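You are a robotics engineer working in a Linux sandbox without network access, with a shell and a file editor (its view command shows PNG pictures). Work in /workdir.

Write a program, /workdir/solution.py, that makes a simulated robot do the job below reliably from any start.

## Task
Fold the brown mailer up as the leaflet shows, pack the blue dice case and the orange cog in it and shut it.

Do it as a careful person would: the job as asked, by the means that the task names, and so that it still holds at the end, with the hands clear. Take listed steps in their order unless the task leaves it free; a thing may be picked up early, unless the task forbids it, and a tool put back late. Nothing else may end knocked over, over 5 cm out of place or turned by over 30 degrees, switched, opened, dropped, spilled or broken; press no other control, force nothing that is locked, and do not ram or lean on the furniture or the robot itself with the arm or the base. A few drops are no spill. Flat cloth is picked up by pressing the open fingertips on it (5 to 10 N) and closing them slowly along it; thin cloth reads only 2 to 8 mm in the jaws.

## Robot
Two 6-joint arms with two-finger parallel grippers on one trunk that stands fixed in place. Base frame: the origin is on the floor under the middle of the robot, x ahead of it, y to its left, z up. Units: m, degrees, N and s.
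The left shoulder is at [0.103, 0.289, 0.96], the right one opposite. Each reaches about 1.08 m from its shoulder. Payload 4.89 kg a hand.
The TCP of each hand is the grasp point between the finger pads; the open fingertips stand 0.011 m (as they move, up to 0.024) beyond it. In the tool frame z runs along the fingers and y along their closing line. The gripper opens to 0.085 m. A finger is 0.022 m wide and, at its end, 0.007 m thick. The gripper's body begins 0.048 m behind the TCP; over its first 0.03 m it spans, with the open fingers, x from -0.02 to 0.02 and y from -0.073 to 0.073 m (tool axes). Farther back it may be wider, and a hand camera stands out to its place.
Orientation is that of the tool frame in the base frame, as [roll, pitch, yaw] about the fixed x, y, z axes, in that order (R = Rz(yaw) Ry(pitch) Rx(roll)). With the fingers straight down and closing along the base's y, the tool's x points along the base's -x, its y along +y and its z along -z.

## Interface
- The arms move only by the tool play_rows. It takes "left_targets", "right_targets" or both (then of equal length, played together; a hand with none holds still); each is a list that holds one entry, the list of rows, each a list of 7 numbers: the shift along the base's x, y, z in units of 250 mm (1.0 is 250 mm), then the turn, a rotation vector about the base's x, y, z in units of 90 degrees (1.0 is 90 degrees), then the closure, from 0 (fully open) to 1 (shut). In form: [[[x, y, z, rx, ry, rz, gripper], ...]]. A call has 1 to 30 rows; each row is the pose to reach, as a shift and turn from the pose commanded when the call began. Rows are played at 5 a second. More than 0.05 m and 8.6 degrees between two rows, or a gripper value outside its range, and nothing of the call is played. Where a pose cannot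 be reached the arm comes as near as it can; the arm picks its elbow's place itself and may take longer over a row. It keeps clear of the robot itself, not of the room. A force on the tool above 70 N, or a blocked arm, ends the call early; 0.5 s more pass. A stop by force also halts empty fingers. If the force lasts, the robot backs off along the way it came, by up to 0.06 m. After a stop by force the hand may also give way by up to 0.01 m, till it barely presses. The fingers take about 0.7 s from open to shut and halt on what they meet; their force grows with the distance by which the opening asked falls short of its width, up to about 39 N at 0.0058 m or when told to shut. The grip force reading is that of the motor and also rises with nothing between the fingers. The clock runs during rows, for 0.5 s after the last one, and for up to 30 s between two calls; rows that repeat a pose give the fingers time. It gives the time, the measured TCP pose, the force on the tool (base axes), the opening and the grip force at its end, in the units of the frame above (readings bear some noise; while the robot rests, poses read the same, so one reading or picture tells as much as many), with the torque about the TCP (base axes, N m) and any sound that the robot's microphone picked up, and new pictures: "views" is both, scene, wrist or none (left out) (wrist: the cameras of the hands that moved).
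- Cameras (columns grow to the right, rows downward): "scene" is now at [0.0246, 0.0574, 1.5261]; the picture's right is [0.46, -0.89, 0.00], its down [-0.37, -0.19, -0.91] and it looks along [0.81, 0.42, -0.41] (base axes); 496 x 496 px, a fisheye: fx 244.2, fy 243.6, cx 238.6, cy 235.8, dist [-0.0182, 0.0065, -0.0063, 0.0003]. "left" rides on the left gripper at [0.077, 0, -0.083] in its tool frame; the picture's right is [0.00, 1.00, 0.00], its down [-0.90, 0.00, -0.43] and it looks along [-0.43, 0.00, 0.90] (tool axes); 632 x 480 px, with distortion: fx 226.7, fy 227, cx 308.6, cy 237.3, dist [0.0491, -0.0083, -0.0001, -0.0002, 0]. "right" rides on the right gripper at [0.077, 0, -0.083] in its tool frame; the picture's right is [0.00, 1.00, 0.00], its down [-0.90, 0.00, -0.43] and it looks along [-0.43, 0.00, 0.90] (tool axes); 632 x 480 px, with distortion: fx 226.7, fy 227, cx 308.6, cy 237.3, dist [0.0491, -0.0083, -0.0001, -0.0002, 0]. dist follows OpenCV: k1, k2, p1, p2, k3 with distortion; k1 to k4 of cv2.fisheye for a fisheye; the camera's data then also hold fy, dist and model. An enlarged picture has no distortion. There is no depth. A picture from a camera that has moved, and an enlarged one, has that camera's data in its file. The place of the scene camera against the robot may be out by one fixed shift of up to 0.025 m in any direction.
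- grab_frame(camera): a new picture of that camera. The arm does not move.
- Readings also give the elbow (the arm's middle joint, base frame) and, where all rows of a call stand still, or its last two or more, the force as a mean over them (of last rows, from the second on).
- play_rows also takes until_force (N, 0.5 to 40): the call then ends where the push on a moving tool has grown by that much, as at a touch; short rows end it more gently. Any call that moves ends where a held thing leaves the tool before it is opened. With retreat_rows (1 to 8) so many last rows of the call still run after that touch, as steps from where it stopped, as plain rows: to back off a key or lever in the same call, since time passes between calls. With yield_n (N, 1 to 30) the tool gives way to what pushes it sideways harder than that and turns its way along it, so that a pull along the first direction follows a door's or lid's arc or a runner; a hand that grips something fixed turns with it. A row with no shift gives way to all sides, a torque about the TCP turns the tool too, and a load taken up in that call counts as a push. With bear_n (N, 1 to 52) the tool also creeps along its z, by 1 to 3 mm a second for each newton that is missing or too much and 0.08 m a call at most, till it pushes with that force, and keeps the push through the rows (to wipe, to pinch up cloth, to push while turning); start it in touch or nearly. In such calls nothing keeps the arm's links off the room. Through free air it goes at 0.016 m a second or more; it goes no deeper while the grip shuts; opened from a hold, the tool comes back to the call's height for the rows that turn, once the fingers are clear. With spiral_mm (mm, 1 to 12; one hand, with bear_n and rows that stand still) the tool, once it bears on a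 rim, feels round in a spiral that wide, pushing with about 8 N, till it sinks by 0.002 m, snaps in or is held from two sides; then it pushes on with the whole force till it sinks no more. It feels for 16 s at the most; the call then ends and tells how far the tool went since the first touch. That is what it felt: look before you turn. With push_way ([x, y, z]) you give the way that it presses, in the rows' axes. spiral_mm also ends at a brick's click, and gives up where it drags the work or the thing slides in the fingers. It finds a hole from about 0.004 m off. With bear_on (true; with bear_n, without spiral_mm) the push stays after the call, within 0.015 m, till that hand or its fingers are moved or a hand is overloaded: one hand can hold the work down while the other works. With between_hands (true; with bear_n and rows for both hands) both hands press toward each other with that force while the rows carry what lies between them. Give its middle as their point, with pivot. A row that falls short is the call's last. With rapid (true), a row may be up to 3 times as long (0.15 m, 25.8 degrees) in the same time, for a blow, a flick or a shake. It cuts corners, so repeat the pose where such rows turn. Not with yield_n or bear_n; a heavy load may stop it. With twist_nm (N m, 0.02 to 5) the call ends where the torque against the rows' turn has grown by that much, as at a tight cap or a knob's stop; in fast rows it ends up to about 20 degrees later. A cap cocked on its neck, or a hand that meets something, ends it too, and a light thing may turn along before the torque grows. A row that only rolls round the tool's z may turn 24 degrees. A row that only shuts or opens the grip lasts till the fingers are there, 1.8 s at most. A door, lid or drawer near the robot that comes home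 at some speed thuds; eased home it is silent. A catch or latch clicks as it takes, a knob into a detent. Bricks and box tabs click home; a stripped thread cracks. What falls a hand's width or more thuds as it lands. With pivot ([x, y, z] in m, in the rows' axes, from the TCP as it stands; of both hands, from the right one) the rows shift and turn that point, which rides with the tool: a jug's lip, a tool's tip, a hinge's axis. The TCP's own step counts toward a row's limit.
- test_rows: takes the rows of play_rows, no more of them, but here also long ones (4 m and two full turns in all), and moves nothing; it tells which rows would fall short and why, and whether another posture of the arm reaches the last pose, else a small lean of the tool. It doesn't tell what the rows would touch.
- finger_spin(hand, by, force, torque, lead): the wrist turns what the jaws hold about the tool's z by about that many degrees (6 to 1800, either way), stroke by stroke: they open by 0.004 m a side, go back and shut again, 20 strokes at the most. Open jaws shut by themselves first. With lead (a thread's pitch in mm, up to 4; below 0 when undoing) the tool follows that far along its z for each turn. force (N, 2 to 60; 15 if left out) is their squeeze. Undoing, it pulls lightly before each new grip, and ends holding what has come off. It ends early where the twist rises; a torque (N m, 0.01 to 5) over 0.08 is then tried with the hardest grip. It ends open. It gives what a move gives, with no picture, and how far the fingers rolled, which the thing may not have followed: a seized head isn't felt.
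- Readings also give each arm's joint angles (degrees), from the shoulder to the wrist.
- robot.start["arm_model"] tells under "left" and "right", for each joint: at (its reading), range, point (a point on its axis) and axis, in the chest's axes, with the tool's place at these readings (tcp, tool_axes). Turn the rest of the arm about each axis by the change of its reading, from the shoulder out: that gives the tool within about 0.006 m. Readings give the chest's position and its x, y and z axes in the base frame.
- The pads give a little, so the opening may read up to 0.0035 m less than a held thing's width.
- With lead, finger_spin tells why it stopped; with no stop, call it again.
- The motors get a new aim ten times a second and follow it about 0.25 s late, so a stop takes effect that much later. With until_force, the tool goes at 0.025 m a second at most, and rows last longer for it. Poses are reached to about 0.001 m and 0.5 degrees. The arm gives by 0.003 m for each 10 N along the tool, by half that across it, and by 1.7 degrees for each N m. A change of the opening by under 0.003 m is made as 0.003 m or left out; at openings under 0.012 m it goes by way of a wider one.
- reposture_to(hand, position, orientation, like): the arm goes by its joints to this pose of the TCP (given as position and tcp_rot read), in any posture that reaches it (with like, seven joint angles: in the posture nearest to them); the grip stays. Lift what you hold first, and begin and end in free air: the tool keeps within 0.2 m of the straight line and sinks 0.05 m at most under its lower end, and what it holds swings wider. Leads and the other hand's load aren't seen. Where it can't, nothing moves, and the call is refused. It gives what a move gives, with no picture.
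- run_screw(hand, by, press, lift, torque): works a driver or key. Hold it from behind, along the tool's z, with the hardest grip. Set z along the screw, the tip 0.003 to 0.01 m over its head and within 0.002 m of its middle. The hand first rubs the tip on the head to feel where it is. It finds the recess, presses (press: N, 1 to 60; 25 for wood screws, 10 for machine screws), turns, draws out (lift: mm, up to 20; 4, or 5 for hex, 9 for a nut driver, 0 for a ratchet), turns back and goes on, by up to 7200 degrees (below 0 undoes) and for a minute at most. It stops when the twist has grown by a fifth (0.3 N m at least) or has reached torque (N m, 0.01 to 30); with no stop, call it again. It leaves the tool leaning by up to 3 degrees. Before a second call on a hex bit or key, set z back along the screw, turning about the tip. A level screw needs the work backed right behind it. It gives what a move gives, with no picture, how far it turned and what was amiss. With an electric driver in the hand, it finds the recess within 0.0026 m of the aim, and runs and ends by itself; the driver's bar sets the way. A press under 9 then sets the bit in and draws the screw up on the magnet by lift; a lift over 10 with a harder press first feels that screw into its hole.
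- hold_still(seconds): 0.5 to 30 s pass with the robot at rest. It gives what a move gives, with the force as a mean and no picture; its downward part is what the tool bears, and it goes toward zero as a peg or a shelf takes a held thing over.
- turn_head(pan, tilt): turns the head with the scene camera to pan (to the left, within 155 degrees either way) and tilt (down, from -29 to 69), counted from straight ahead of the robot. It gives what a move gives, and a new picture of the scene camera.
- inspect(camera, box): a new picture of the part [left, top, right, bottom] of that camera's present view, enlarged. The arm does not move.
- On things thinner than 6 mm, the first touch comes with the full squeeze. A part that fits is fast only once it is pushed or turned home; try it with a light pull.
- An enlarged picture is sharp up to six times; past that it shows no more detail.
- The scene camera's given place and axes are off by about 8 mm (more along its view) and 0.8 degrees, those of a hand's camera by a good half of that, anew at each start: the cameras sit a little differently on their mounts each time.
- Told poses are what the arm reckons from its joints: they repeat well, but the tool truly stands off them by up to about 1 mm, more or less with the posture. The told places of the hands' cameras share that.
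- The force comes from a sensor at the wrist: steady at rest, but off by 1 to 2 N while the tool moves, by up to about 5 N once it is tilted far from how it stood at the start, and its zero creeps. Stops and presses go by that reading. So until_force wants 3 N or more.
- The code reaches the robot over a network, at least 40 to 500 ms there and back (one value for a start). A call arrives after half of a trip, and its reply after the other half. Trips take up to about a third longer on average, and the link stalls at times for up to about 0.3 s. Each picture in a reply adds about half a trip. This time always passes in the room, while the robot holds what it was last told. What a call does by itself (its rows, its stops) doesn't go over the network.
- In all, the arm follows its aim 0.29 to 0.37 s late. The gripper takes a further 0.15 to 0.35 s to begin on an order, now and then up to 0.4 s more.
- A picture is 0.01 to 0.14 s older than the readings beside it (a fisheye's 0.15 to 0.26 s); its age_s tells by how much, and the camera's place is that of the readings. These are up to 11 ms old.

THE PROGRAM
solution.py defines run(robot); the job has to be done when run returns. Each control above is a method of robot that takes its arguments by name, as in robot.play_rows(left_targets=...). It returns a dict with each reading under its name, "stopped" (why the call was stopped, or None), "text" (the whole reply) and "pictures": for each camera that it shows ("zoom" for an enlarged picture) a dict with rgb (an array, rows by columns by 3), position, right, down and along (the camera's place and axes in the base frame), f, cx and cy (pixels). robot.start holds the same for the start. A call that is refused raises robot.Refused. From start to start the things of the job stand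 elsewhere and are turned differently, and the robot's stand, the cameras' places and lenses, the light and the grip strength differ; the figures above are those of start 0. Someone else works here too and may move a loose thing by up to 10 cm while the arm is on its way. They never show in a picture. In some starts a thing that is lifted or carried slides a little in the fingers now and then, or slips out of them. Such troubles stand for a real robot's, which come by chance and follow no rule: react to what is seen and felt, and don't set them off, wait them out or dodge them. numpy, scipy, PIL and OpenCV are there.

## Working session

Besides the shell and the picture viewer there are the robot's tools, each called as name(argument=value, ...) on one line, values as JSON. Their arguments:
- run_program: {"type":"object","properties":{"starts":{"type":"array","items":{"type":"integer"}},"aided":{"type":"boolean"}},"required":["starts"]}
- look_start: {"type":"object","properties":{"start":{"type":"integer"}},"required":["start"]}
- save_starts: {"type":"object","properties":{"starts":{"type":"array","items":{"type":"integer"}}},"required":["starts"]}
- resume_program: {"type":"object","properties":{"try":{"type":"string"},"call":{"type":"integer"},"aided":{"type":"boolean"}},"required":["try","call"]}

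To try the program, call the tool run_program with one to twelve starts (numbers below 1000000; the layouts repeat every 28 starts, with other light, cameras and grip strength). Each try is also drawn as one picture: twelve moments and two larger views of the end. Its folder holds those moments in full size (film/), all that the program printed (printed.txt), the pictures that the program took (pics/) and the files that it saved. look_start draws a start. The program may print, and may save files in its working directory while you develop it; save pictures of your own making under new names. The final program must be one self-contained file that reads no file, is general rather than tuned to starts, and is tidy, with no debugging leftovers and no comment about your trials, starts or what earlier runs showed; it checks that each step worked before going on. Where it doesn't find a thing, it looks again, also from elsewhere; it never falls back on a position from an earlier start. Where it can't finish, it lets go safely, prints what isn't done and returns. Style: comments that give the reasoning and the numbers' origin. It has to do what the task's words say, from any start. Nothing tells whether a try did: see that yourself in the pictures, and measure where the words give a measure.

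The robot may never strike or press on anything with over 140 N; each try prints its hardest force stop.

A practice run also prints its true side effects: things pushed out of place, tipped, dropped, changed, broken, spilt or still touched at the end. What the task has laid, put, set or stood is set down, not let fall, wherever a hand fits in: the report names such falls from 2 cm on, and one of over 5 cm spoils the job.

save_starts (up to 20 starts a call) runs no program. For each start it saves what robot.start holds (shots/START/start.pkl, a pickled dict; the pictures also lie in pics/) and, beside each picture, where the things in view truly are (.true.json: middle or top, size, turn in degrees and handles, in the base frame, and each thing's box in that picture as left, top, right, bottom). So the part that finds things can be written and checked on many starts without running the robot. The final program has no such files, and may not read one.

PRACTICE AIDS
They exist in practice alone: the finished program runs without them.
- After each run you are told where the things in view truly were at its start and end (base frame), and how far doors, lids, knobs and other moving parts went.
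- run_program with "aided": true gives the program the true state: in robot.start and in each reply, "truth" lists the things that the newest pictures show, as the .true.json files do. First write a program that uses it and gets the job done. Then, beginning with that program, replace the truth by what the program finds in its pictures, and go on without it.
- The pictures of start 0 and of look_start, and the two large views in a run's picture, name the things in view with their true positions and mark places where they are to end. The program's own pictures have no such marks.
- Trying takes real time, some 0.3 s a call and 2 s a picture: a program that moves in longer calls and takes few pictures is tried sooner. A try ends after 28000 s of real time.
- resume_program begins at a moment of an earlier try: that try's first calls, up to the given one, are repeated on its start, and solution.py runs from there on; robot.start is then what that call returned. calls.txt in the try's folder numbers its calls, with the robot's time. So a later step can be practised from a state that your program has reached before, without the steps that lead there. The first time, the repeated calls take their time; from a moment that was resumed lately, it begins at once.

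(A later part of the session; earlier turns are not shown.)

```bash
cd /workdir; cat src/c_rig.py
```

```text
# ------------------------------------------------------- arms and eyes together

class Rig(Arms):
    """The arms with the cameras. `frame` is the mailer's, `table` the table's.

    The head stays still after the first look. The flat blank then serves as a
    calibration target, after which all three cameras are good to 1 or 2 mm.
    """

    def __init__(self, robot):
        super().__init__(robot)
        self.frame = self.table = level(450, 0, FRONT, TABLE_HEIGHT)    # till they are seen
        self.bias = Pose()          # the error of the head's camera
        self.mount = dict.fromkeys(HANDS, Pose())   # that of a hand's, in its tool frame
        self.rolled = set()         # the ends whose side wall is locked
        self.wide = robot.turn_head(pan=0, tilt=50)['pictures']['scene']

    def base_to(self, pose, tip, turn, gap):
        """A waypoint that is given in another frame."""
        local = self.frame.inv() * pose
        return To(local(tip), local.turn * turn, gap)

    def stand_aside(self, hands=HANDS):
        """Up and out to the shoulders' line, where the arms hide nothing of the work."""
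        ways = {}
        for hand in hands:
            now = self.aimed_at(hand)
            ways[hand] = [now.shifted(0, 0, max(0, 110 - now.tip[2])),
                          self.base_to(level(0, 0, FRONT, TABLE_HEIGHT),
                                       (SIDE[hand] * 460, 450, 290), DOWN, now.gap)]
        self.go_both(ways, step=45)

    def head_view(self, corners):
        """An enlarged picture from the head that holds these points."""
        u, v = View(self.wide, self.bias).pixels(corners.reshape(-1, 3))
        rows, columns, _ = self.wide['rgb'].shape
        box = [max(0, u.min()), max(0, v.min()), min(columns, u.max()), min(rows, v.max())]
        reply = self.robot.inspect(camera='scene', box=[int(b) for b in box])
        return View(reply['pictures']['zoom'], self.bias)

    def table_view(self):
        return self.head_view(self.table(plane((-620, 0, 620), (-140, 620), 0)))

    def mailer_view(self, reach=290):
        return self.head_view(self.frame(plane((-reach, reach), (-reach, reach), 0)))

    def hand_view(self, hand):
        self.wait(0.5)      # a picture is a little older than its readings
        tool = self.measured(hand)
        return View(self.robot.grab_frame(camera=hand)['pictures'][hand],
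                    tool * self.mount[hand] * tool.inv())

    def locate(self, model, holder=None):
        """Set `frame` to where the mailer is now; it slides easily, and may have been moved."""
        pose = fit_mailer(self.mailer_view(290 if model is FLAT_BLANK else 240), model, self.frame)
        if pose is None:
            self.stand_aside([hand for hand in HANDS if hand != holder])
            view = self.mailer_view(400)
            pose = search_mailer(view, model, self.frame, 140, range(-40, 41, 4))
            pose = fit_mailer(view, model, pose)
        if pose is None:
            raise Trouble('the mailer is not to be seen')
        self.frame = pose

    def locate_raised(self, holder=None):
        self.locate(raised_mailer(self.rolled), holder)

    def has_left(self, points):
        """Whether table shows where a flap was, given points on the flap as it was."""
        colours = self.mailer_view().colours(self.frame(points))
        return is_table(colours).sum() > is_card(colours).sum()

    def can_reach(self, ways):
        targets = {}
        for hand, to in ways.items():
            tcp, start = self.frame * to.tcp, self.aim[hand]
            targets[hand + '_targets'] = [[[
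                *((tcp.origin - start.origin) / 250).tolist(),
                *((tcp.turn * start.turn.inv()).as_rotvec() / (np.pi / 2)).tolist(), 1.0]]]
        return 'fall short' not in self.robot.test_rows(**targets)['text']


def attempts(count, failure):
    """Yields so many times, then gives up."""
    yield from range(count)
    raise Trouble(failure)


# ---------------------------------------------------------- finding the blank

def seen_blank(view, guess):
    """The flat blank near a guess, tilted and raised as the camera's error makes it seem."""
    found = search_mailer(view, FLAT_BLANK, guess, 140, range(-40, 41, 4))
    return fit_mailer(view, FLAT_BLANK, found, may_tilt=True)


def look_down(rig, hand):
    """Two looks at the blank with the wrist turned opposite ways: (tool, picture, pose) each."""
    across = rig.table.inv()(rig.frame.origin)[0]
    rig.mount[hand] = Pose()
    looks = []
    for camera in (FRONT - 90, FRONT + 90):
        spot = (across / 2, 140, 330)
        way = [rig.base_to(rig.table, spot, turn, 0) for turn in (DOWN, lean(camera=camera))]
        rig.go(hand, way if looks else way[1:], step=45)
        view = rig.hand_view(hand)
        looks.append((rig.measured(hand), view.picture, seen_blank(view, rig.frame)))
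    rig.stand_aside([hand])
    return looks


def calibrate(rig):
    """Measure the blank and the table's edge, and take the error out of all cameras.

    A hand camera's error turns with the wrist, so it drops out of the mean of two opposite
    looks. Returns False unless both hands and the head agree on the blank.
    """
    looks = {hand: look_down(rig, hand) for hand in HANDS}
    if not all(seen for hand in HANDS for _, _, seen in looks[hand]):
        return False
    left, right = (one[2].toward(other[2], 0.5) for one, other in looks.values())
    middle = left.toward(right, 0.5)
    blank = level(*middle.origin[:2], middle.yaw, rig.table.origin[2])
    rig.frame = blank
    by_head = seen_blank(rig.mailer_view(330), blank)
    if (by_head is None or np.linalg.norm((left.origin - right.origin)[:2]) > 6
            or not by_head.near(blank, 60, 4)):
        return False

    # From above the table's edge is a clean line; the head also sees its front face.
    edges_seen = []
    for hand in HANDS:
        mounts = []
        for tool, picture, seen in looks[hand]:
            bias = seen * blank.inv()
            mounts.append(tool.inv() * bias * tool)
            edges_seen.append(find_table(View(picture, bias), blank.origin[2]))
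        rig.mount[hand] = mounts[0].toward(mounts[1], 0.5)
    edges_seen = sorted(filter(None, edges_seen), key=lambda edge: edge.origin[0])
    if len(edges_seen) < 2 or not edges_seen[0].near(edges_seen[-1], 8, 2):
        return False
    rig.table = edges_seen[0].toward(edges_seen[-1], 0.5)
    rig.bias = rig.bias * by_head * blank.inv()
    return True


def survey(rig):
    """Find the table and the blank: roughly with the head, then with the hands' cameras."""
    for attempt in attempts(4, 'the flat mailer is not to be seen'):
        rig.stand_aside()
        view = rig.head_view(level(0, 0, FRONT, TABLE_HEIGHT)(
            plane((-560 - 60 * attempt, 0, 560 + 60 * attempt), (230, 1150), 0)))
        rig.table = find_table(view, rig.table.origin[2]) or rig.table
        rig.frame = search_mailer(view, FLAT_BLANK, rig.table * level(0, 260), 340,
                                  range(0, 360, 4))
        if calibrate(rig):
            return


# ------------------------------------------------------- carrying the two things

GRIP_HEIGHT = 7.0   # of the fingertips over a thing's base: the pads cover its upper 11 mm
GRIP_LEAN = 10      # toward the camera; in the box this keeps the hand off the upright lid
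SQUEEZE = 6.0       # asked opening below the width; 5.8 mm gives the full force


def seek(rig, thing):
    """Find a thing on the table: with the head, else with the hands from several places."""
    xs, ys = np.arange(-700.0, 700, 2), np.arange(-10.0, 700, 2)
    pose = find_thing(rig.table_view(), thing, rig.table, xs, ys)
    if pose is None:
        rig.stand_aside()
        pose = find_thing(rig.table_view(), thing, rig.table, xs, ys)
    for across in (400, 130):
        for hand in HANDS:
            if pose is None:
                spot = (SIDE[hand] * across, 190, 320)
                rig.go(hand, [rig.base_to(rig.table, spot, DOWN, OPEN)], step=45)
                pose = find_thing(rig.hand_view(hand), thing, rig.table, xs, ys)
                rig.stand_aside([hand])
    if pose is None:
        raise Trouble(f'{thing.name} is not to be seen')
    return pose


def grip_pose(rig, thing, pose):
    """The frame of a grip, in which the jaws close along X and the camera is toward -Y."""
    swing = 0 if thing.round else wrap(pose.yaw - rig.table.yaw + 90, 180)
    return Pose(pose.origin, about('z', rig.table.yaw + swing))


def holding(rig, hand, thing):
    """The pads give, so a held thing reads up to 3.5 mm narrow; empty jaws read 6 less."""
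    return thing.width - 4.8 < rig.width(hand) < thing.width + 4


def pick(rig, thing):
    """Take a thing off the table. Returns the hand that holds it."""
    span = np.arange(-170.0, 170)
    turn = lean(FRONT, GRIP_LEAN)
    for _ in attempts(5, f'{thing.name} could not be picked up'):
        grip = grip_pose(rig, thing, seek(rig, thing))
        hand = 'right' if rig.table.inv()(grip.origin)[0] > 0 else 'left'
        # Look again from just above, till the thing is seen right under the hand.
        for _ in range(4):
            over = rig.base_to(grip, (0, -10, 75), turn, OPEN)
            rig.go(hand, [over.shifted(0, 0, 40), over], step=45)
            pose = find_thing(rig.hand_view(hand), thing, grip, span, span)
            if pose is None:
                break
            before, grip = grip, grip_pose(rig, thing, pose)
            if grip.near(before, 15, 15):
                break
        if pose is not None:
            down = rig.base_to(grip, (0, 0, GRIP_HEIGHT), turn, OPEN)
            rig.go(hand, [down.shifted(0, 0, 30)])
            if not rig.go(hand, [down], step=5, until_force=8):
                rig.go(hand, [To(gap=thing.width - SQUEEZE)] + pause(0.8))
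                if holding(rig, hand, thing):
                    return hand
        let_go(rig, hand, OPEN)
        rig.stand_aside([hand])


def let_go(rig, hand, gap, rise=90):
    """Open the jaws and go straight up."""
    rig.go(hand, [To(gap=gap)] + pause(0.8))
    rig.go(hand, [rig.aimed_at(hand).shifted(0, 0, rise)])


def carry(rig, hand, thing, way):
    """Returns whether the thing is still in the jaws afterwards."""
    return not rig.go(hand, way, step=25, carrying=True) and holding(rig, hand, thing)


def set_down(rig, hand, place):
    """Lower by feel, since the thing may have slid in the jaws. Returns whether it landed."""
    return bool(rig.go(hand, [place.shifted(0, 0, -8)], step=3, until_force=5, carrying=True))


def clear_space(rig):
    """Put the two things out where neither the blank nor a leaning hand will come."""
    for _ in attempts(8, 'no room could be made for the folding'):
        rig.locate(FLAT_BLANK)
        outline = (rig.table.inv() * rig.frame)(silhouette(FLAT_BLANK, np.zeros(3))[0])
        # A hand that leans 50 degrees at a strip's end is low out to 380 mm.
        limit = {side: max(410, (side * outline[:, 0]).max() + 30) for side in (-1, 1)}
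        places = {thing: rig.table.inv()(seek(rig, thing).origin) for thing in (CASE, COG)}
        sides = {thing: 1 if place[0] > 0 else -1 for thing, place in places.items()}
        in_way = [thing for thing in places if abs(places[thing][0]) < limit[sides[thing]]]
        if not in_way:
            return
        thing = in_way[0]
        other = places[COG if thing is CASE else CASE]
        across = sides[thing] * (limit[sides[thing]] + 35)
        depth = next(y for y in (230, 90, 370) if np.hypot(other[0] - across, other[1] - y) > 130)
        hand = pick(rig, thing)
        found_at = rig.aimed_at(hand)
        spot = rig.base_to(rig.table, (across, depth, GRIP_HEIGHT), lean(FRONT, GRIP_LEAN), None)
        # It stays low, but has to pass over the other thing if that is on its side.
        lift = 28 if sides[CASE] == sides[COG] else 12
        for place in (spot, found_at):      # back again if there is no table under the spot
            way = [To((*rig.aimed_at(hand).tip[:2], GRIP_HEIGHT + lift)), place.shifted(0, 0, lift)]
            if not carry(rig, hand, thing, way) or set_down(rig, hand, place):
                break
        let_go(rig, hand, OPEN)
        rig.stand_aside([hand])


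# ---------------------------------------------------------- turning the blank

DIAGONAL = np.degrees(np.arctan2(NOTCH[1], NOTCH[0]))
MAX_SKEW = 90 - DIAGONAL    # of the line between the hands; a half turn then takes two grips
NOTCH_ROOM = 13.0   # between a fingertip that comes down and the card
AT_EDGE = 57.0      # from the table's edge to the floor's middle: the front wall overhangs
WORK_DEPTH = 117.0  # the same once the long walls stand: everything rests on the table


def turning_spot(rig, angle):
    """Near the table's edge, so that the lid sweeps no farther in than 440 mm, but with
    both fingertips over the table."""
    return rig.table * level(0, np.interp(abs(angle), (0, 90, 180), (156, 172, 205)), angle)


def notch_tips(rig, slant, swing):
    """For each hand, a function (clearance, z) that puts its tip in a notch of the blank.

    slant = 1 or -1 chooses the diagonal. The tips are square to the blank, and turned
    so that the wrists stay near their middle while the blank turns by `swing`.
    """
    angle = wrap(rig.frame.yaw - rig.table.yaw)
    turn = lean(camera=FRONT - 90 * round((angle + swing / 2) / 90))
    size = vec(bulge(turn, (1, 0, 0)), bulge(turn, (0, 1, 0)))
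    right_end = np.sign(cos(angle + slant * DIAGONAL))

    def tip(signs):
        return lambda clearance, z: To((*signs * (NOTCH + size + clearance), z), turn, 0)

    return {hand: tip(SIDE[hand] * right_end * vec(1, slant)) for hand in HANDS}


def slide_blank(rig, tips, path):
    """Catch the blank between two fingertips in opposite notches, and move it along.

    Pressing on it would slip, but this holds it by its shape, and also centres it.
    """
    def both(clearance, heights, **options):
        rig.go_both({hand: [tips[hand](clearance, heights[hand])] for hand in HANDS}, **options)

    both(NOTCH_ROOM, dict.fromkeys(HANDS, 9))
    touch = {}
    for hand in HANDS:
        if rig.go(hand, [tips[hand](NOTCH_ROOM, -7)], step=3, until_force=5):
            touch[hand] = rig.at(hand).tip[2]
    if not touch:
        raise Trouble('the table is not felt beside the blank')
    # The tips brush the table, so that they can't ride up on the card. One that is out
    # past the table's edge stays just above it.
    table = min(touch.values())
    depth = {hand: min(touch.get(hand, np.inf), table + 1.5) - 1 for hand in HANDS}
    # They close along X first, or one could catch at the step in the strip's edge.
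    for clearance in (NOTCH_ROOM, (2, NOTCH_ROOM), 0.4):
        both(clearance, depth, step=6)
    grip = {hand: tips[hand](0.4, depth[hand]) for hand in HANDS}
    rig.go_both({hand: [rig.base_to(pose, grip[hand].tip, grip[hand].turn, 0) for pose in path]
                 for hand in HANDS}, step=14)
    rig.frame = path[-1]
    both(5, depth)
    both(8, dict.fromkeys(HANDS, 60))
    rig.table.origin[2] = rig.frame.origin[2] = rig.frame.origin[2] + np.mean(
        [min(z, table + 1.5) for z in touch.values()])


def hover(rig, tips):
    """Bring the tips over the notches. Returns whether the blank has stayed meanwhile."""
    rig.go_both({hand: [tips[hand](NOTCH_ROOM, z) for z in (110, 60)] for hand in HANDS}, step=45)
    expected = rig.frame
    rig.locate(FLAT_BLANK)
    return rig.frame.near(expected, 8, 3)


def turn_once(rig):
    """One grip's worth of turning toward the robot."""
    angle = wrap(rig.frame.yaw - rig.table.yaw)
    way = -1 if angle > 0 else 1
    choices = []
    for slant in (1, -1):
        skew = wrap(angle + slant * DIAGONAL, 180)
        if abs(skew) < MAX_SKEW + 4:
            swing = way * np.clip(MAX_SKEW - way * skew, 0, abs(angle))
            choices.append((-round(abs(swing)), abs(skew), slant, swing))
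    for _, _, slant, swing in sorted(choices):
        tips = notch_tips(rig, slant, swing)
        if rig.can_reach({hand: tips[hand](NOTCH_ROOM + 8, 60) for hand in HANDS}):
            break
    else:
        raise Trouble('the blank is out of reach')
    if hover(rig, tips):
        slide_blank(rig, tips, [turning_spot(rig, angle + swing * share)
                                for share in np.linspace(0, 1, 2 + int(abs(swing) / 6))])


def square_up(rig):
    """Turn the blank with its front wall to the robot, and calibrate once more on it there."""
    for _ in attempts(7, 'the blank could not be turned'):
        turn_once(rig)
        rig.stand_aside()
        rig.locate(FLAT_BLANK)
        if rig.frame.near(turning_spot(rig, 0), 15, 4) and calibrate(rig):
            return


def push_to_edge(rig, depth):
    """Slide the flat blank out till the front wall's crease lies over the table's edge."""
    for _ in attempts(5, 'the blank could not be slid to the edge'):
        rig.locate(FLAT_BLANK)
        across = rig.table.inv()(rig.frame.origin)[0]
        # The crease's ends, 90 mm out, shift by 3 mm for 2 degrees.
        if abs(across) < 20 and rig.frame.near(rig.table * level(across, depth), 3, 2):
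            return
        tips = notch_tips(rig, 1, 0)
        if hover(rig, tips):
            slide_blank(rig, tips, [rig.table * level(0, depth)])
        rig.stand_aside()
```

```bash
cd /workdir; cat src/d_fold.py
```

```text
# ------------------------------------------------------- the front and back walls

FRONT_WALL, BACK_WALL = -1, 1       # the sign of Y
LEADING_EDGE = (FINGER_HALF_WIDTH, 0, 0)    # of the fingertips, on the camera's side
TRAILING_EDGE = (-FINGER_HALF_WIDTH, 0, 0)


def wall_point(wall, x, angle, radius, inward=0.0):
    """A point on a long wall that stands at `angle`; the lid continues the back wall."""
    return vec(x, wall * (WALL_Y + radius * cos(angle) - inward * sin(angle)),
               CARD / 2 + radius * sin(angle) + inward * cos(angle))


def under_lid(angle):
    """The right fingertip under the tuck, reaching in from the side. The hand rights
    itself as the lid comes over."""
    x = np.interp(angle, (25, 45, 100, 130), (60, 48, 48, 30))
    return To(wall_point(BACK_WALL, x, angle, 195, -13),
              lean(0, np.interp(angle, (80, 125), (56, 0))), 0)


def behind_back_wall(angle, radius, back=0, x=0):
    """The right fingertip on the back wall's outside, the hand leaning `back`."""
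    return To(wall_point(BACK_WALL, x, angle, radius, -CARD / 2), lean(90, back), 0,
              by=LEADING_EDGE)


def before_front_wall(angle, x, press=0.0):
    """The right fingers' flank under the front wall's rim, from 65 degrees on the tip on
    its face. Low down the hand leans less, or its camera would meet the robot's plate."""
    turn = lean(FRONT, np.interp(angle, (30, 65), (15, 25)))
    if angle > 65:
        return To(wall_point(FRONT_WALL, x, angle, 50, -CARD / 2), turn, 0, by=TRAILING_EDGE)
    up_the_flank = np.interp(angle, (0, 65), (24, 15))
    return To(wall_point(FRONT_WALL, x, angle, WALL_HEIGHT, -CARD / 2) + (0, press, 0), turn, 0,
              by=np.add(TRAILING_EDGE, (0, 0, -up_the_flank)))


def seesaw(rig):
    """Press the overhanging front wall down, so that the lid rises and a finger gets under
    it. Then hold the floor and bend the back wall up. Returns whether the lid came along."""
    def on_front_wall(z):
        return To((-25, -100, z), lean(180, 25), 0,
                  by=(-FINGER_HALF_WIDTH, FINGER_THICKNESS, 0))

    rig.go_both({'left': [on_front_wall(60), on_front_wall(8)],
                 'right': [To((200, 200, 110), lean(0, 35), 0), To((130, 245, 34), lean(0, 56))]},
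                step=45)
    rig.go('left', [on_front_wall(-12)], step=3)
    rig.go('right', [To((60, 245, 32))], step=20)
    rig.go('left', [on_front_wall(0), on_front_wall(8)], step=4)
    rig.go('left', [on_front_wall(25), To((-45, 12, 45))], step=35)
    rig.go('left', [To((-45, 12, 10))], step=10)
    rig.bear_down('left', 30)
    rig.go('right', [under_lid(angle) for angle in range(20, 81, 10)], step=35)
    risen = rig.has_left(plane(np.arange(-125.0, -100, 4), np.arange(165.0, 190, 4), CARD))
    rig.go('right', [under_lid(angle) for angle in range(70, 29, -10)]
           + [under_lid(30).shifted(70, 0, 0), To((190, 150, 170), lean(0, 20))], step=45)
    return risen


def lift_front_wall(rig, press):
    """Drag the overhanging front wall up by its rim, with the flank `press` mm into it, then
    push it over. Returns whether the wall came along: it pushes back with about 4 N."""
    beside = before_front_wall(0, 40, press=-12)
    rig.go('right', [To((150, -130, 110), beside.turn), beside.shifted(0, 0, 40), beside], step=45)
    rig.go('right', [before_front_wall(angle, 40, press) for angle in range(0, 31, 5)], step=6)
    rig.go('right', [before_front_wall(angle, 40, press * max(0, 2 - angle / 30))
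                     for angle in range(40, 121, 10)] + pause(0.6), step=12)
    loaded = rig.force('right')
    rig.go('right', [before_front_wall(angle, 40) for angle in (100, 80, 66)]
           + [before_front_wall(66, 40).shifted(20, -25, 0), To((150, -130, 110))] + pause(0.6),
           step=25)
    return (rig.force('right') - loaded)[1] > 1.5


def start_long_walls(rig):
    """Bend both long walls part of the way up, while the front wall overhangs."""
    def lift_holder():
        rig.come_free('left', [To((-45, 12, 25)), To((-90, -5, 70)), To((-200, -5, 110))])

    for attempt in attempts(3, 'the back wall could not be raised'):
        push_to_edge(rig, AT_EDGE - 5 * attempt)
        if seesaw(rig):
            break
        lift_holder()
        rig.stand_aside()
    for attempt in attempts(3, 'the front wall could not be raised'):
        if lift_front_wall(rig, 3 + 2 * attempt):
            break
        rig.locate(FLAT_STRIPS, 'left')
    lift_holder()


def crease_wall(rig, wall, on_wall):
    """Bend a long wall on to 159 degrees and keep it there, so that it comes to rest upright.

    The arm gives under the load, so the angle is read from where the fingertip really is.
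    Returns whether the wall was under the finger, which then bears about 20 N.
    """
    asked = 166
    rig.go('right', [on_wall(angle) for angle in (147, 153, 159, asked)] + pause(1.6), step=6)
    for _ in range(4):
        now = rig.at('right')
        _, y, z = now.tip + now.turn.apply(np.multiply(LEADING_EDGE, wall))
        reached = np.degrees(np.arctan2(z - CARD / 2, wall * y - WALL_Y)) - 0.7
        if reached > 157:
            break
        asked += min(6, 0.6 * (159.5 - reached))
        rig.go('right', [on_wall(asked)] + pause(1))
    rig.wait(3)
    return rig.force('right')[2] > 6


def set_back_wall(rig, under):
    """Low on the wall the finger would not get past the half-raised lid. So it first brings
    the lid over, from the angle `under`, then slides down to the wall, which takes the load."""
    rig.go('right', [To((190, 150, 170), lean(0, 20), 0), under_lid(under).shifted(70, 0, 0),
                     under_lid(under)], step=40)
    rig.go('right', [under_lid(angle) for angle in range(35, 136, 10)], step=35)
    rig.go('right', [behind_back_wall(133, 170, 8, 20), behind_back_wall(130, 120, 20),
                     behind_back_wall(124, 52, 25)], step=35)
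    rig.go('right', [behind_back_wall(130, 52, 25), behind_back_wall(136, 52, 20.5),
                     behind_back_wall(142, 52, 16)], step=6)
    creased = crease_wall(rig, BACK_WALL, lambda angle: behind_back_wall(angle, 52, 10))
    rig.go('right', [behind_back_wall(145, 52, 15), behind_back_wall(124, 52, 25),
                     behind_back_wall(126, 120, 20)]
           + [behind_back_wall(angle, 205) for angle in (126, 120, 110, 100, 90, 80)]
           + [behind_back_wall(80, 205).shifted(0, 10, 60), To((200, 100, 260))], step=35)
    return creased


def set_front_wall(rig, lower):
    """The finger comes in under the leaning wall, `lower` mm below where it will bear."""
    start = before_front_wall(66, 0)
    rig.go('right', [To((150, -130, 130), start.turn), start.shifted(0, -45, 50),
                     start.shifted(0, -45, -lower), start.shifted(0, -20, -lower)], step=45)
    rig.go('right', [before_front_wall(angle, 0) for angle in range(70, 141, 10)], step=12)
    creased = crease_wall(rig, FRONT_WALL, lambda angle: before_front_wall(angle, 0))
    rig.go('right', [before_front_wall(angle, 0) for angle in range(150, 69, -20)]
           + [before_front_wall(70, 0).shifted(30, -20, 70), To((230, -60, 150), DOWN)], step=25)
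    return creased


def set_long_walls(rig):
    """Overbend the back wall, then the front wall; the left hand stands on its side strip."""
    rig.locate(FLAT_STRIPS)
    rig.go('left', [To((-190, 0, 70), lean(180, 20, 180), 70), To((-180, 0, 13))])
    rig.bear_down('left', 38)
    for attempt in attempts(3, 'the back wall could not be set upright'):
        if set_back_wall(rig, 23 - 4 * attempt):
            break
    for attempt in attempts(3, 'the front wall could not be set upright'):
        if set_front_wall(rig, 8 + 12 * attempt):
            break
    rig.come_free('left', [To((-185, 0, 30)), To((-230, -30, 150))])


# ------------------------------------------------------------ holding the mailer

def pinch_front_wall(rig, hand, height=9):
    """Take the front wall between the jaws, near the hand's own end. Their flat pads also
    square the mailer to the hand."""
    side = SIDE[hand]
    turn = lean(90 - 90 * side, 12, 90 - 90 * side)
    x = side * (36 + 0.2 * height)
    rig.go(hand, [To((side * 65, -60, 115), turn, 40), To((x + side * 4, -57, height + 16)),
                  To((x, -WALL_Y, height), gap=14)], step=45)
    rig.go(hand, [To(gap=0)] + pause(0.4))


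def hold(rig, hand, height=9, move_to=None):
    """Pinch the front wall, slide the mailer to a place if asked, and press it on the table."""
    for _ in attempts(3, 'the front wall could not be held'):
        pinch_front_wall(rig, hand, height)
        if move_to is not None:
            grip = rig.aimed_at(hand)
            rig.go(hand, [rig.base_to(move_to, grip.tip, grip.turn, 0)], step=20)
            rig.frame = move_to
        rig.bear_down(hand, 22)
        if rig.at(hand).tip[2] > height - 4:    # empty jaws would have sunk on
            return
        release(rig, hand)
        rig.locate_raised()


def release(rig, hand):
    side = SIDE[hand]
    rig.come_free(hand, [To(rig.at(hand).tip + (0, 0, 3)), To(gap=30)] + pause(0.4)
                  + [To((side * 65, -58, 115)), To((side * 230, -50, 150))])


# ------------------------------------------------------------------- the ears

def fold_ear(rig, hand, wall, first):
    """Sweep an ear in from the angle `first` to 165 degrees, after which it rests at about 90."""
    side = SIDE[hand]

    def on_ear(angle, clear=0):
        outward = vec(side * sin(angle), wall * cos(angle), 0)
        along = vec(side * cos(angle), -wall * sin(angle), 0)
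        stages = (-30, 30, 100, 168)
        if wall == BACK_WALL:
            # The lid and its wing stand above this ear, so the hand leans round them.
            turn = lean_by(side, np.interp(angle, stages, (40, 44, 38, 8)),
                           np.interp(angle, stages, (28, 24, -15, -30)),
                           np.interp(angle, stages, (8, -4, -36, -85)))
            crease = vec(side * EAR_X, WALL_Y + CARD / 2, 9 + bulge(turn, (0, 0, 1)))
            half = bulge(turn, outward)
        else:
            # The fingers' flank does the pushing, and their backs are 2.5 mm thicker there.
            turn = lean_by(side, np.interp(angle, stages, (5, 10, 10, 10)), 0)
            crease = vec(side * EAR_X, -WALL_Y, 33)
            half = FINGER_HALF_WIDTH * abs(cos(angle)) + (FINGER_THICKNESS + 2.5) * abs(sin(angle))
        return To(crease + 33 * along + (CARD / 2 + clear + half) * outward, turn, 0)

    if wall == BACK_WALL:
        start = on_ear(first, 10)
        way = [To((side * 215, 40, 110), DOWN, 0), start.shifted(side * 90, 25, 55),
               start.shifted(side * 40, 25, 10), start.shifted(0, 10, 0), start]
    else:
        start = on_ear(first, 8)
        way = [start.shifted(side * 30, 0, 70), start.shifted(0, 0, 40), start]
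    rig.go(hand, way, step=45)
    rig.go(hand, [on_ear(angle) for angle in (*np.linspace(first, 90, 11), *np.linspace(100, 165, 6))]
           + pause(2), step=12)
    rig.go(hand, [on_ear(angle) for angle in (140, 120, 90, 70)]
           + [on_ear(70).shifted(side * 50, 0, 60), on_ear(70).shifted(side * 110, 0, 110)], step=20)


def fold_ears(rig):
    rig.locate_raised()
    hold(rig, 'left', move_to=rig.table * level(0, WORK_DEPTH))
    for hand in ('right', 'left'):
        if hand == 'left':
            hold(rig, 'right')
            release(rig, 'left')
        for wall in (BACK_WALL, FRONT_WALL):
            # Overbending a wall has left its ears bent back by about 40 degrees.
            spots = np.array([[(SIDE[hand] * (EAR_X + r * cos(40)), wall * (WALL_Y + r * sin(40)), z)
                               for r in range(30, 45, 2)] for z in range(8, 21, 3)])
            for attempt in attempts(3, f'an ear at the {hand} end could not be folded in'):
                rig.locate_raised(OTHER[hand])
                fold_ear(rig, hand, wall, -55 - 12 * attempt)
                if rig.has_left(spots):
                    break


# ------------------------------------------------------------- the side walls

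def under_strip(side, angle, y):
    """A fingertip on the outside of a straight side strip that stands at `angle`."""
    radius = np.interp(angle, (12, 45), (112, 116))
    off = np.interp(angle, (12, 45), (10, CARD / 2))
    point = (side * (SIDE_X + radius * cos(angle) + off * sin(angle)), y,
             CARD / 2 + radius * sin(angle) - off * cos(angle))
    return To(point, lean_by(side, np.interp(angle, (50, 98), (50, 0)), 0), 0,
              by=(0, side * FINGER_THICKNESS, 0))


def get_under_strip(rig, hand):
    """The holding hand tips the mailer back by 25 degrees, which lifts the strip's front
    corner by 45 mm; this hand's finger goes under it. Returns whether the hold lasted."""
    side, holder = SIDE[hand], OTHER[hand]
    grip, heel = rig.at(holder).shifted(0, 0, -3), vec(0, WALL_Y + 1, 0)
    grip.turn = rig.aimed_at(holder).turn

    def tipped(angle):
        turn = about('x', -angle)
        return To(heel + turn.apply(grip.tip - heel), turn * grip.turn)

    under = under_strip(side, 14, -36)
    rig.go(hand, [To((side * 250, -36, 70), under.turn, 0), To((side * 248, -36, 9))], step=45)
    slipped = rig.go(holder, [tipped(angle) for angle in (0, 6, 12, 18, 25)], step=12,
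                     carrying=True)
    if not slipped:
        rig.go(hand, [To((side * 211, -36, 9))], step=15)
        slipped = rig.go_both({holder: [tipped(angle) for angle in (18, 12, 6, 0)],
                               hand: pause(0.6) + [under]}, step=12, carrying=True)
    if not slipped:
        rig.bear_down(holder, 22)
    return not slipped


def roll_strip(rig, hand):
    """Stand the strip up, roll its inner wall over and down, and squeeze it against the
    outer wall till the tabs drop into the floor. Returns whether they clicked."""
    side, y = SIDE[hand], -10
    outside = SIDE_X + CARD / 2

    def over_the_top(angle):
        """One finger on the inner wall, `angle` from upright; the other backs the outer wall."""
        top = min(90, 0.55 * angle)     # the 6.7 mm wide top takes this share of the bend
        x = SIDE_X - 6.7 * sin(top) - 48 * sin(angle) + CARD / 2 * cos(angle)
        z = 64.7 + 6.7 * cos(top) + 48 * cos(angle) + CARD / 2 * sin(angle)
        x += np.interp(angle, (80, 100), (FINGER_THICKNESS, 0))     # from the tip's outer edge on
        slack = np.interp(angle, (90, 130, 170), (12, 3, 0))
        gap = min(1, angle / 60) * (outside + slack - x)
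        return To((side * (x + gap / 2), y, z), DOWN, gap)

    def squeeze(inward, x, z):
        """The inner pad's lower edge at (x, z). The hand leans inward, so that this edge
        alone bears on the wall: a flat pad's friction would keep the tabs from dropping."""
        gap = (outside - x + 37 * sin(inward)) / cos(inward)        # the pads are 37 mm long
        return To((side * (x + gap / 2 * cos(inward)), y, z + gap / 2 * sin(inward)),
                  lean_by(side, -inward, 0), gap)

    rig.go(hand, [under_strip(side, angle, np.interp(angle, (30, 70), (-36, y)))
                  for angle in np.linspace(20, 98, 14)], step=16)
    rig.go(hand, [over_the_top(angle) for angle in (20, *range(30, 151, 15))], step=10)
    rig.heard = ''
    stroke = ((6, 63, 18), (12, 67, 12), (12, 71, 11), (12, 75, 11.5), (12, 79, 12), (10, 82, 12),
              (8, 85, 12), (5, 86.5, 12), (5, 86.5, 12), (5, 86.5, 10.5), (5, 86.5, 9))
    rig.go(hand, [squeeze(*stage) for stage in stroke] + pause(0.4), step=2)
    clicked = 'click' in rig.heard

    # Let go, and press the wall's top level.
    rig.go(hand, [To(turn=DOWN, gap=30), To(), To((side * 89.5, y, 80))], step=20)
    if clicked:
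        rig.go(hand, [To(gap=0)] + pause(0.4) + [To((side * 89.5, y, 71))])
        rig.go(hand, [To((side * 89.5, y, 58))], step=3, until_force=20)
    rig.go(hand, [To((side * 89.5, y, 95)), To((side * 230, -40, 150))])
    return clicked


def fold_side(rig, hand):
    """Fold and lock the side wall at this hand's end; the other hand already holds."""
    holder = OTHER[hand]
    for _ in attempts(4, f'no finger got under the {hand} side strip'):
        rig.locate_raised(holder)
        if get_under_strip(rig, hand):
            break
        rig.go(hand, [rig.aimed_at(hand).shifted(SIDE[hand] * 50, 0, 0)])
        release(rig, holder)
        rig.stand_aside()
        rig.locate_raised()
        hold(rig, holder, move_to=rig.table * level(0, WORK_DEPTH))
    if not roll_strip(rig, hand):
        raise Trouble(f'the tabs of the {hand} side wall did not click')
    rig.rolled.add(hand)


def fold_sides(rig):
    fold_side(rig, 'left')
    rig.locate_raised('right')
    hold(rig, 'left')
    release(rig, 'right')
    fold_side(rig, 'right')
    release(rig, 'left')
    rig.stand_aside()
```

```bash
cd /workdir; cat src/e_shut.py; cat src/dev.py; cat mk.sh
```

```text
# -------------------------------------------------------------------- packing

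HAND_Y = -4.0       # where the gripper fits between the front wall and the upright lid
CLEAR_X = 72.0      # things stay within this, out of the way of the lid's wings


def look_inside(rig, hand, thing):
    """The pose of a thing in the mailer, in the mailer's frame, or None."""
    rig.go(hand, [To((0, 0, 130), lean(FRONT, 5), OPEN)], step=45)
    pose = find_thing(rig.hand_view(hand), thing, rig.frame,
                      np.arange(-95.0, 95), np.arange(-60.0, 60), CARD)
    return None if pose is None else rig.frame.inv() * pose


def put_in(rig, thing, x):
    """Set a thing down in the mailer, at X = x. Returns the hand and where the thing lies."""
    turn = lean(FRONT, GRIP_LEAN)
    for _ in attempts(4, f'{thing.name} could not be put in'):
        rig.locate_raised()
        hand = pick(rig, thing)
        side = SIDE[hand]
        # It is carried low, and rises over the wall only at the end.
        if carry(rig, hand, thing, [rig.aimed_at(hand).shifted(0, 0, 15),
                                    To((side * 210, HAND_Y, 22), turn)]):
            rig.locate_raised(hand)
            if carry(rig, hand, thing, [To((side * 170, HAND_Y, 88), turn), To((x, HAND_Y, 88))]):
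                # It may have slid in the jaws.
                held = find_thing(rig.hand_view(hand), thing, rig.frame, np.arange(-95.0, 95),
                                  np.arange(-70.0, 60), 88 - GRIP_HEIGHT)
                slid = 0 if held is None else rig.frame.inv()(held.origin)[1] - HAND_Y
                place = To((x, HAND_Y + np.clip(-slid, -8, 6), CARD + GRIP_HEIGHT))
                rig.go(hand, [place.shifted(0, 0, 78)])
                if not rig.go(hand, [place.shifted(0, 0, 15)], step=5, until_force=8,
                              carrying=True):
                    set_down(rig, hand, place)
        let_go(rig, hand, thing.width + 6, rise=max(0, 110 - rig.at(hand).tip[2]))
        pose = look_inside(rig, hand, thing)
        if pose is not None:
            return hand, pose
        rig.stand_aside()


def half_extent(thing, pose):
    """Half of what a thing takes up along the mailer's X and Y."""
    if thing.round:
        return vec(thing.length, thing.width) / 2
    c, s = abs(cos(pose.yaw)), abs(sin(pose.yaw))
    return vec(thing.length * c + thing.width * s, thing.length * s + thing.width * c) / 2


def pack(rig):
    """The open gripper fits only near the box's middle. So the case is put there and pushed
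    to an end with the shut fingers, which makes room for the cog."""
    hand, case = put_in(rig, CASE, 0)
    for attempt in attempts(3, 'the dice case could not be pushed aside'):
        x, y, _ = case.origin
        side = np.sign(x) if abs(x) > 10 else SIDE[hand]
        half = half_extent(CASE, case)[0]
        if side * x + half > CLEAR_X - 7:
            break
        # The fingers' backs stand 13 mm out from their middle.
        y = np.clip(y, -12, 0)
        start = To((x - side * (half + 22), y, 110), lean(FRONT, GRIP_LEAN), 0)
        rig.go(hand, [start] + pause(0.6) + [start.shifted(0, 0, -75)])
        if not rig.go(hand, [start.shifted(0, 0, -99)], step=5, until_force=8):
            rig.go(hand, [To((side * (CLEAR_X - 2 * half - 13), y, 11))], step=5, until_force=8)
        rig.go(hand, [rig.aimed_at(hand).shifted(-side * 5, 0, 0),
                      rig.aimed_at(hand).shifted(-side * 5, 0, 100)])
        rig.stand_aside([hand])
        rig.locate_raised()
        case = look_inside(rig, hand, CASE)
        if case is None:
            raise Trouble('the dice case is no longer to be seen in the mailer')
    rig.stand_aside([hand])
    hand, _ = put_in(rig, COG, -side * 15)
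    rig.stand_aside([hand])


# -------------------------------------------------------------------- the lid

LID_HINGE = vec(0, WALL_Y, CARD / 2 + WALL_HEIGHT)


def fold_wing(rig, hand):
    """Sweep a wing of the upright lid in to 168 degrees, after which it rests at about 90."""
    side = SIDE[hand]

    def on_wing(angle, clear=0):
        outward = vec(side * sin(angle), cos(angle), 0)
        along = vec(side * cos(angle), -sin(angle), 0)
        turn = lean_by(side, 45, np.interp(angle, (0, 40, 120, 160), (12, 0, 0, -8)))
        off = CARD / 2 + clear + bulge(turn, outward)
        return To(vec(side * WING_X, WALL_Y, 90) + 30 * along + off * outward, turn, 0)

    start = on_wing(0, 10)
    rig.go(hand, [To((side * 200, 40, 150), start.turn, 0), start.shifted(side * 70, 0, 30), start],
           step=45)
    rig.go(hand, [on_wing(angle) for angle in (*range(0, 91, 15), *range(100, 169, 17))]
           + pause(3.6), step=12)
    rig.go(hand, [on_wing(angle) for angle in (140, 115, 90, 70)]
           + [on_wing(70).shifted(side * 70, 0, 50), To((side * 230, -20, 170))], step=20)


def fold_wings(rig):
    for hand in HANDS:
        holder = OTHER[hand]
        rig.locate_raised()
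        hold(rig, holder, height=38, move_to=rig.table * level(0, WORK_DEPTH))
        xs, zs = np.meshgrid(SIDE[hand] * np.arange(108.0, 128, 3), np.arange(112.0, 140, 3))
        for _ in attempts(3, f'the {hand} wing of the lid could not be folded'):
            rig.locate_raised(holder)
            fold_wing(rig, hand)
            if rig.has_left(np.stack([xs, np.full(xs.shape, WALL_Y), zs], axis=-1)):
                break
        release(rig, holder)


def lid_point(lid, radius):
    """On the outside of the lid, which is `lid` degrees from upright."""
    return LID_HINGE + (0, CARD / 2 * cos(lid) - radius * sin(lid),
                        CARD / 2 * sin(lid) + radius * cos(lid))


def tuck_point(lid, tuck, radius):
    """On the outside of the tuck, which is bent `tuck` degrees against the lid."""
    crease = LID_HINGE + (0, -LID_LENGTH * sin(lid), LID_LENGTH * cos(lid))
    return crease + lid_point(lid + tuck, radius) - LID_HINGE


def hold_end(rig, hand):
    """Stand one finger on a side wall's top, out of the lid's way."""
    side, gap = SIDE[hand], 30
    on_top = To((side * 91, 5, 72), lean_by(side, 42, 0), gap, by=(0, side * gap / 2, 0))
    rig.go(hand, [on_top.shifted(side * 30, 0, 48), on_top], step=45)
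    rig.bear_down(hand, 30)


def crease_tuck(rig, hand):
    """A push on the tuck's face would only tip the lid. A push down on its rim buckles the
    crease instead. The jaws stand askew, to meet the rim over 35 mm of Y."""
    side = SIDE[hand]

    def on_rim(lid, tuck, above=0):
        return To(tuck_point(lid, tuck, TUCK_LENGTH) + (0, 0, above),
                  lean(camera=FRONT + side * 30), 20)

    rig.go(hand, [To((side * 170, 20, 250), on_rim(0, 0).turn, 20), on_rim(0, 0, 25),
                  on_rim(0, 0, 4)], step=45)
    rig.go(hand, [on_rim(0, 0, -3), on_rim(4, 1.5, -3.5), on_rim(8, 4, -3.5)], step=5)
    rig.go(hand, [on_rim(10, 10, -8), on_rim(11, 20, -7), on_rim(12, 35, -5)], step=4)
    rig.go(hand, [on_rim(13, 50, -3), on_rim(14, 65, -3), on_rim(15, 76, -3)] + pause(2.4), step=8)
    rig.go(hand, [on_rim(10, 60), on_rim(5, 35, 10), on_rim(3, 30, 25)], step=15)


def close_lid(rig, hand):
    """The open jaws straddle lid and tuck, and so set both angles: the tuck has to be bent
    past 105 degrees when its rim passes the front wall. The rear finger presses the lid home."""
    gap, radius = 62, 34

    def jaws(point, forward, finger):
        """The front (-1) or the rear (1) pad's lower edge on a point."""
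        return To(point - finger * gap / 2 * vec(0, cos(forward), sin(forward)),
                  lean(FRONT, forward, 90 - 90 * SIDE[hand]), gap)

    def astride(lid, tuck):
        if lid + tuck < 90:     # the tuck still points up, so the tip's front edge touches
            return jaws(tuck_point(lid, tuck, radius + FINGER_THICKNESS)
                        + (0, FINGER_THICKNESS, 0), 0, -1)
        # The lean at which the rear finger just meets the lid.
        depth = radius * sin(tuck) + CARD / 2 * (1 - cos(tuck))
        return jaws(tuck_point(lid, tuck, radius),
                    max(0, lid - np.degrees(np.arccos(depth / gap))), -1)

    def on_lid(lid, at=58):
        return jaws(lid_point(lid, at), 11, 1)

    start = astride(2, 45)
    rig.go(hand, [start.shifted(0, 0, 45), start.shifted(0, 0, 12), start], step=12)
    stages = ((10, 50), (15, 60), (17, 72), (18, 85), (20, 100), (35, 107), (48, 111), (54, 113),
              (60, 113), (64, 112), (68, 110))
    rig.go(hand, [astride(*stage) for stage in stages] + pause(0.4), step=8)
    # The tuck is in. Sliding forward takes the front finger out over the front wall.
    rig.go(hand, [on_lid(70, 48), on_lid(72)], step=5)
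    rig.go(hand, [on_lid(lid) for lid in (77, 82, 86, 90, 93, 96)] + pause(2), step=4)
    rig.go(hand, [on_lid(80), on_lid(80).shifted(0, 0, 70), To((SIDE[hand] * 230, -20, 200))])


def lid_is_down(rig, hand):
    """Seen along the box, a lid that is up by 8 degrees, or a tuck that has come down
    outside, shows where there should be bare table."""
    side, toward_end = SIDE[hand], 90 - 90 * SIDE[hand]
    rig.go(hand, [To((side * 150, -40, 160), lean(toward_end, 30, toward_end), OPEN)], step=45)
    view = rig.hand_view(hand)
    over_lid = plane(-side * np.arange(74.0, 83, 2), np.arange(-46.0, -30, 2), 80)
    before_wall = plane(np.arange(-20.0, 20, 4), np.arange(-74.0, -66, 2), 22)
    return all(is_card(view.colours(rig.frame(spot))).mean() < 0.3
               for spot in (over_lid, before_wall))


def shut(rig):
    fold_wings(rig)
    rig.locate_raised()
    hold_end(rig, 'left')
    rig.locate_raised('left')
    crease_tuck(rig, 'right')
    close_lid(rig, 'right')
    leaving = rig.at('left')
    rig.come_free('left', [leaving.shifted(0, 0, 10), leaving.shifted(-60, 0, 80)])
    rig.stand_aside(['left'])
    rig.locate_raised()
    if not lid_is_down(rig, 'right'):
        raise Trouble('the lid does not stay shut')


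# -------------------------------------------------------------------- the job

def fold(rig):
    survey(rig)
    clear_space(rig)
    square_up(rig)
    start_long_walls(rig)
    set_long_walls(rig)
    fold_ears(rig)
    fold_sides(rig)


def withdraw(rig):
    """Let go of whatever is held and take both hands clear."""
    for hand in HANDS:
        rig.aim[hand] = rig.measured(hand)
        let_go(rig, hand, min(OPEN, rig.width(hand) + 12), rise=60)
    rig.stand_aside()


def run(robot):
    rig = Rig(robot)
    to_do = [('folding the mailer', fold), ('packing it', pack), ('shutting it', shut)]
    try:
        while to_do:
            to_do[0][1](rig)
            to_do.pop(0)
        rig.stand_aside()
        print('The mailer is folded, packed and shut.')
    except (Trouble, robot.Refused) as trouble:
        print(f'Stopped, because {trouble}. Not done: {", ".join(name for name, _ in to_do)}.')
        try:
            withdraw(rig)
        except (Trouble, robot.Refused) as trouble:
            print(f'The hands could not be taken clear: {trouble}.')


# ======== development wrapper (not part of the final program)
import sys, json, pickle
_L=open('log.txt','w')
def _log(*a): print(*a,file=_L);_L.flush()
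SNAP=set('seesaw lift_front_wall crease_wall set_back_wall set_front_wall set_long_walls fold_ear get_under_strip roll_strip fold_wing crease_tuck close_lid hold'.split())
_st={'aided':False,'rig':None,'n':0}
def _r(v,n=1): return np.round(v,n).tolist()
def _truth(o,label=''):
    T=o.get('truth') or [];rig=_st['rig']
    if not T or rig is None: return
    sh=lambda k:''.join(w[0] for w in k.split()).upper()
    A={sh(t['name'][13:]):t['now'] for t in T if 'now' in t}
    P=[f"{t['name'].split()[-1]}{_r(rig.frame.inv()(np.array(t['centre'])*1000),0)}/{wrap(t['yaw']-rig.frame.yaw):.0f}"+(f"/t{t['tilt']}" if t.get('tilt') else '') for t in T if t['name'] in('brown mailer',)+(('blue dice case','orange cog') if label!='snap' else ())]
    _log('     #',' '.join(f'{k}={v:.0f}' for k,v in sorted(A.items()) if abs(v)>=1),*P)
class _Proxy:
    def __init__(s,r): s.r=r;s.start=r.start;s.Refused=r.Refused
    def __getattr__(s,n):
        f=getattr(s.r,n)
        def g(**k):
            _st['n']+=1
            try: o=f(**k)
            except Exception as e: _log('   REFUSED',n,e);raise
            extra=[l for l in o['text'].split('\n') if l and not l.startswith(('stops so far','left_','right_','chest','head','time_s','left joints','right joints'))]
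            if extra and n in('play_rows','test_rows','hold_still'): _log('   !',[e[:170] for e in extra])
            if n in('inspect','grab_frame'): _st['last']=o;_log('   pic',_st['n'],n,k.get('camera'))
            return o
        return g
def _caller():
    f=sys._getframe(2)
    while f.f_code.co_name in('go','go_both','bear_down','come_free','both','carry','_go','<lambda>'): f=f.f_back
    return f.f_code.co_name,f.f_lineno
_go0=Arms.go_both
def _go(s,ways,**k):
    _st['rig']=s;name,line=_caller();out=_go0(s,ways,**k)
    _log(f"{_st['n']} {name}:{line} t={s.reply['time_s']:.0f}",out or '',*[f"| {h[0]} {_r(s.at(h).tip)} F{_r(s.force(h))} w{s.width(h):.1f}" for h in ways])
    if _st['aided'] and name in SNAP:
        u,v=View(s.wide,s.bias).pixels(s.frame([[0,40,30]]));_st['n']+=1
        _truth(s.robot.r.inspect(camera='scene',box=[int(u[0]-62),int(v[0]-62),int(u[0]+62),int(v[0]+62)]),'snap')
    return out
Arms.go_both=_go
def _wrap(name,show):
    f=globals()[name]
    def g(*a,**k):
        out=f(*a,**k);_log('  >',name,show(a,out));return out
    globals()[name]=g
def _p(p): return None if p is None else (_r(p.origin),round(p.yaw,1))
for _n in('fit_mailer','find_table','search_mailer'): _wrap(_n,lambda a,o:_p(o))
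def _thing(a,o):
    t=[t for t in _st['last'].get('truth') or [] if t['name'] in a[1].name]
    return a[1].name,_p(o),[(t['centre'],t['yaw'],t.get('tilt')) for t in t]
_wrap('find_thing',_thing)
_wrap('calibrate',lambda a,o:(o,_p(a[0].frame),_p(a[0].table),[(_r(m([0,0,100])-[0,0,100]),_r(np.degrees(m.turn.as_rotvec()),2)) for m in a[0].mount.values()]))
for _n in('crease_wall','lift_front_wall','lid_is_down','seesaw','roll_strip','get_under_strip'): _wrap(_n,lambda a,o:o)
_hl0=Rig.has_left
def _hl(s,p):
    o=_hl0(s,p);_log('  > has_left',o);return o
Rig.has_left=_hl
_loc0=Rig.locate
def _loc(s,*a,**k):
    before=s.frame;_loc0(s,*a,**k);_log('  > locate moved',_p(before.inv()*s.frame));_truth(_st['last'])
Rig.locate=_loc
def _step(name):
    f=globals()[name]
    def g(rig,*a,**k):
        _log('==',name,a,'after call',_st['n'],'STATE',json.dumps([[*_r(p.origin,2),*_r(p.turn.as_rotvec(),6)] for p in(rig.frame,rig.table,rig.bias,*rig.mount.values())]));return f(rig,*a,**k)
    globals()[name]=g
for _n in'survey clear_space square_up start_long_walls set_long_walls fold_ears fold_side pack shut'.split(): _step(_n)
def _restore(robot,state,rolled=()):
    rig=Rig(robot);rig.frame,rig.table,rig.bias,*m=[Pose(v[:3],Rotation.from_rotvec(v[3:])) for v in state];rig.mount.update(zip(HANDS,m));rig.rolled=set(rolled)
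    for h in HANDS:
        if rig.gap[h]<2.5: rig.gap[h]=0
    return rig
_run0=run
def run(robot):
    _st['aided']='truth' in robot.start
    try: (globals().get('experiment') or _run0)(_Proxy(robot))
    except Exception:
        import traceback;print(traceback.format_exc()[-900:]);_log(traceback.format_exc())
#!/bin/bash
# ./mk.sh            final program;   ./mk.sh dev [extra.py]   with the logging wrapper
cd /workdir; cat src/a_core.py src/b_vision.py src/c_rig.py src/d_fold.py src/e_shut.py > solution.py
if [ "$1" = dev ]; then cat src/dev.py $2 >> solution.py; fi
python3 -m py_compile solution.py
```

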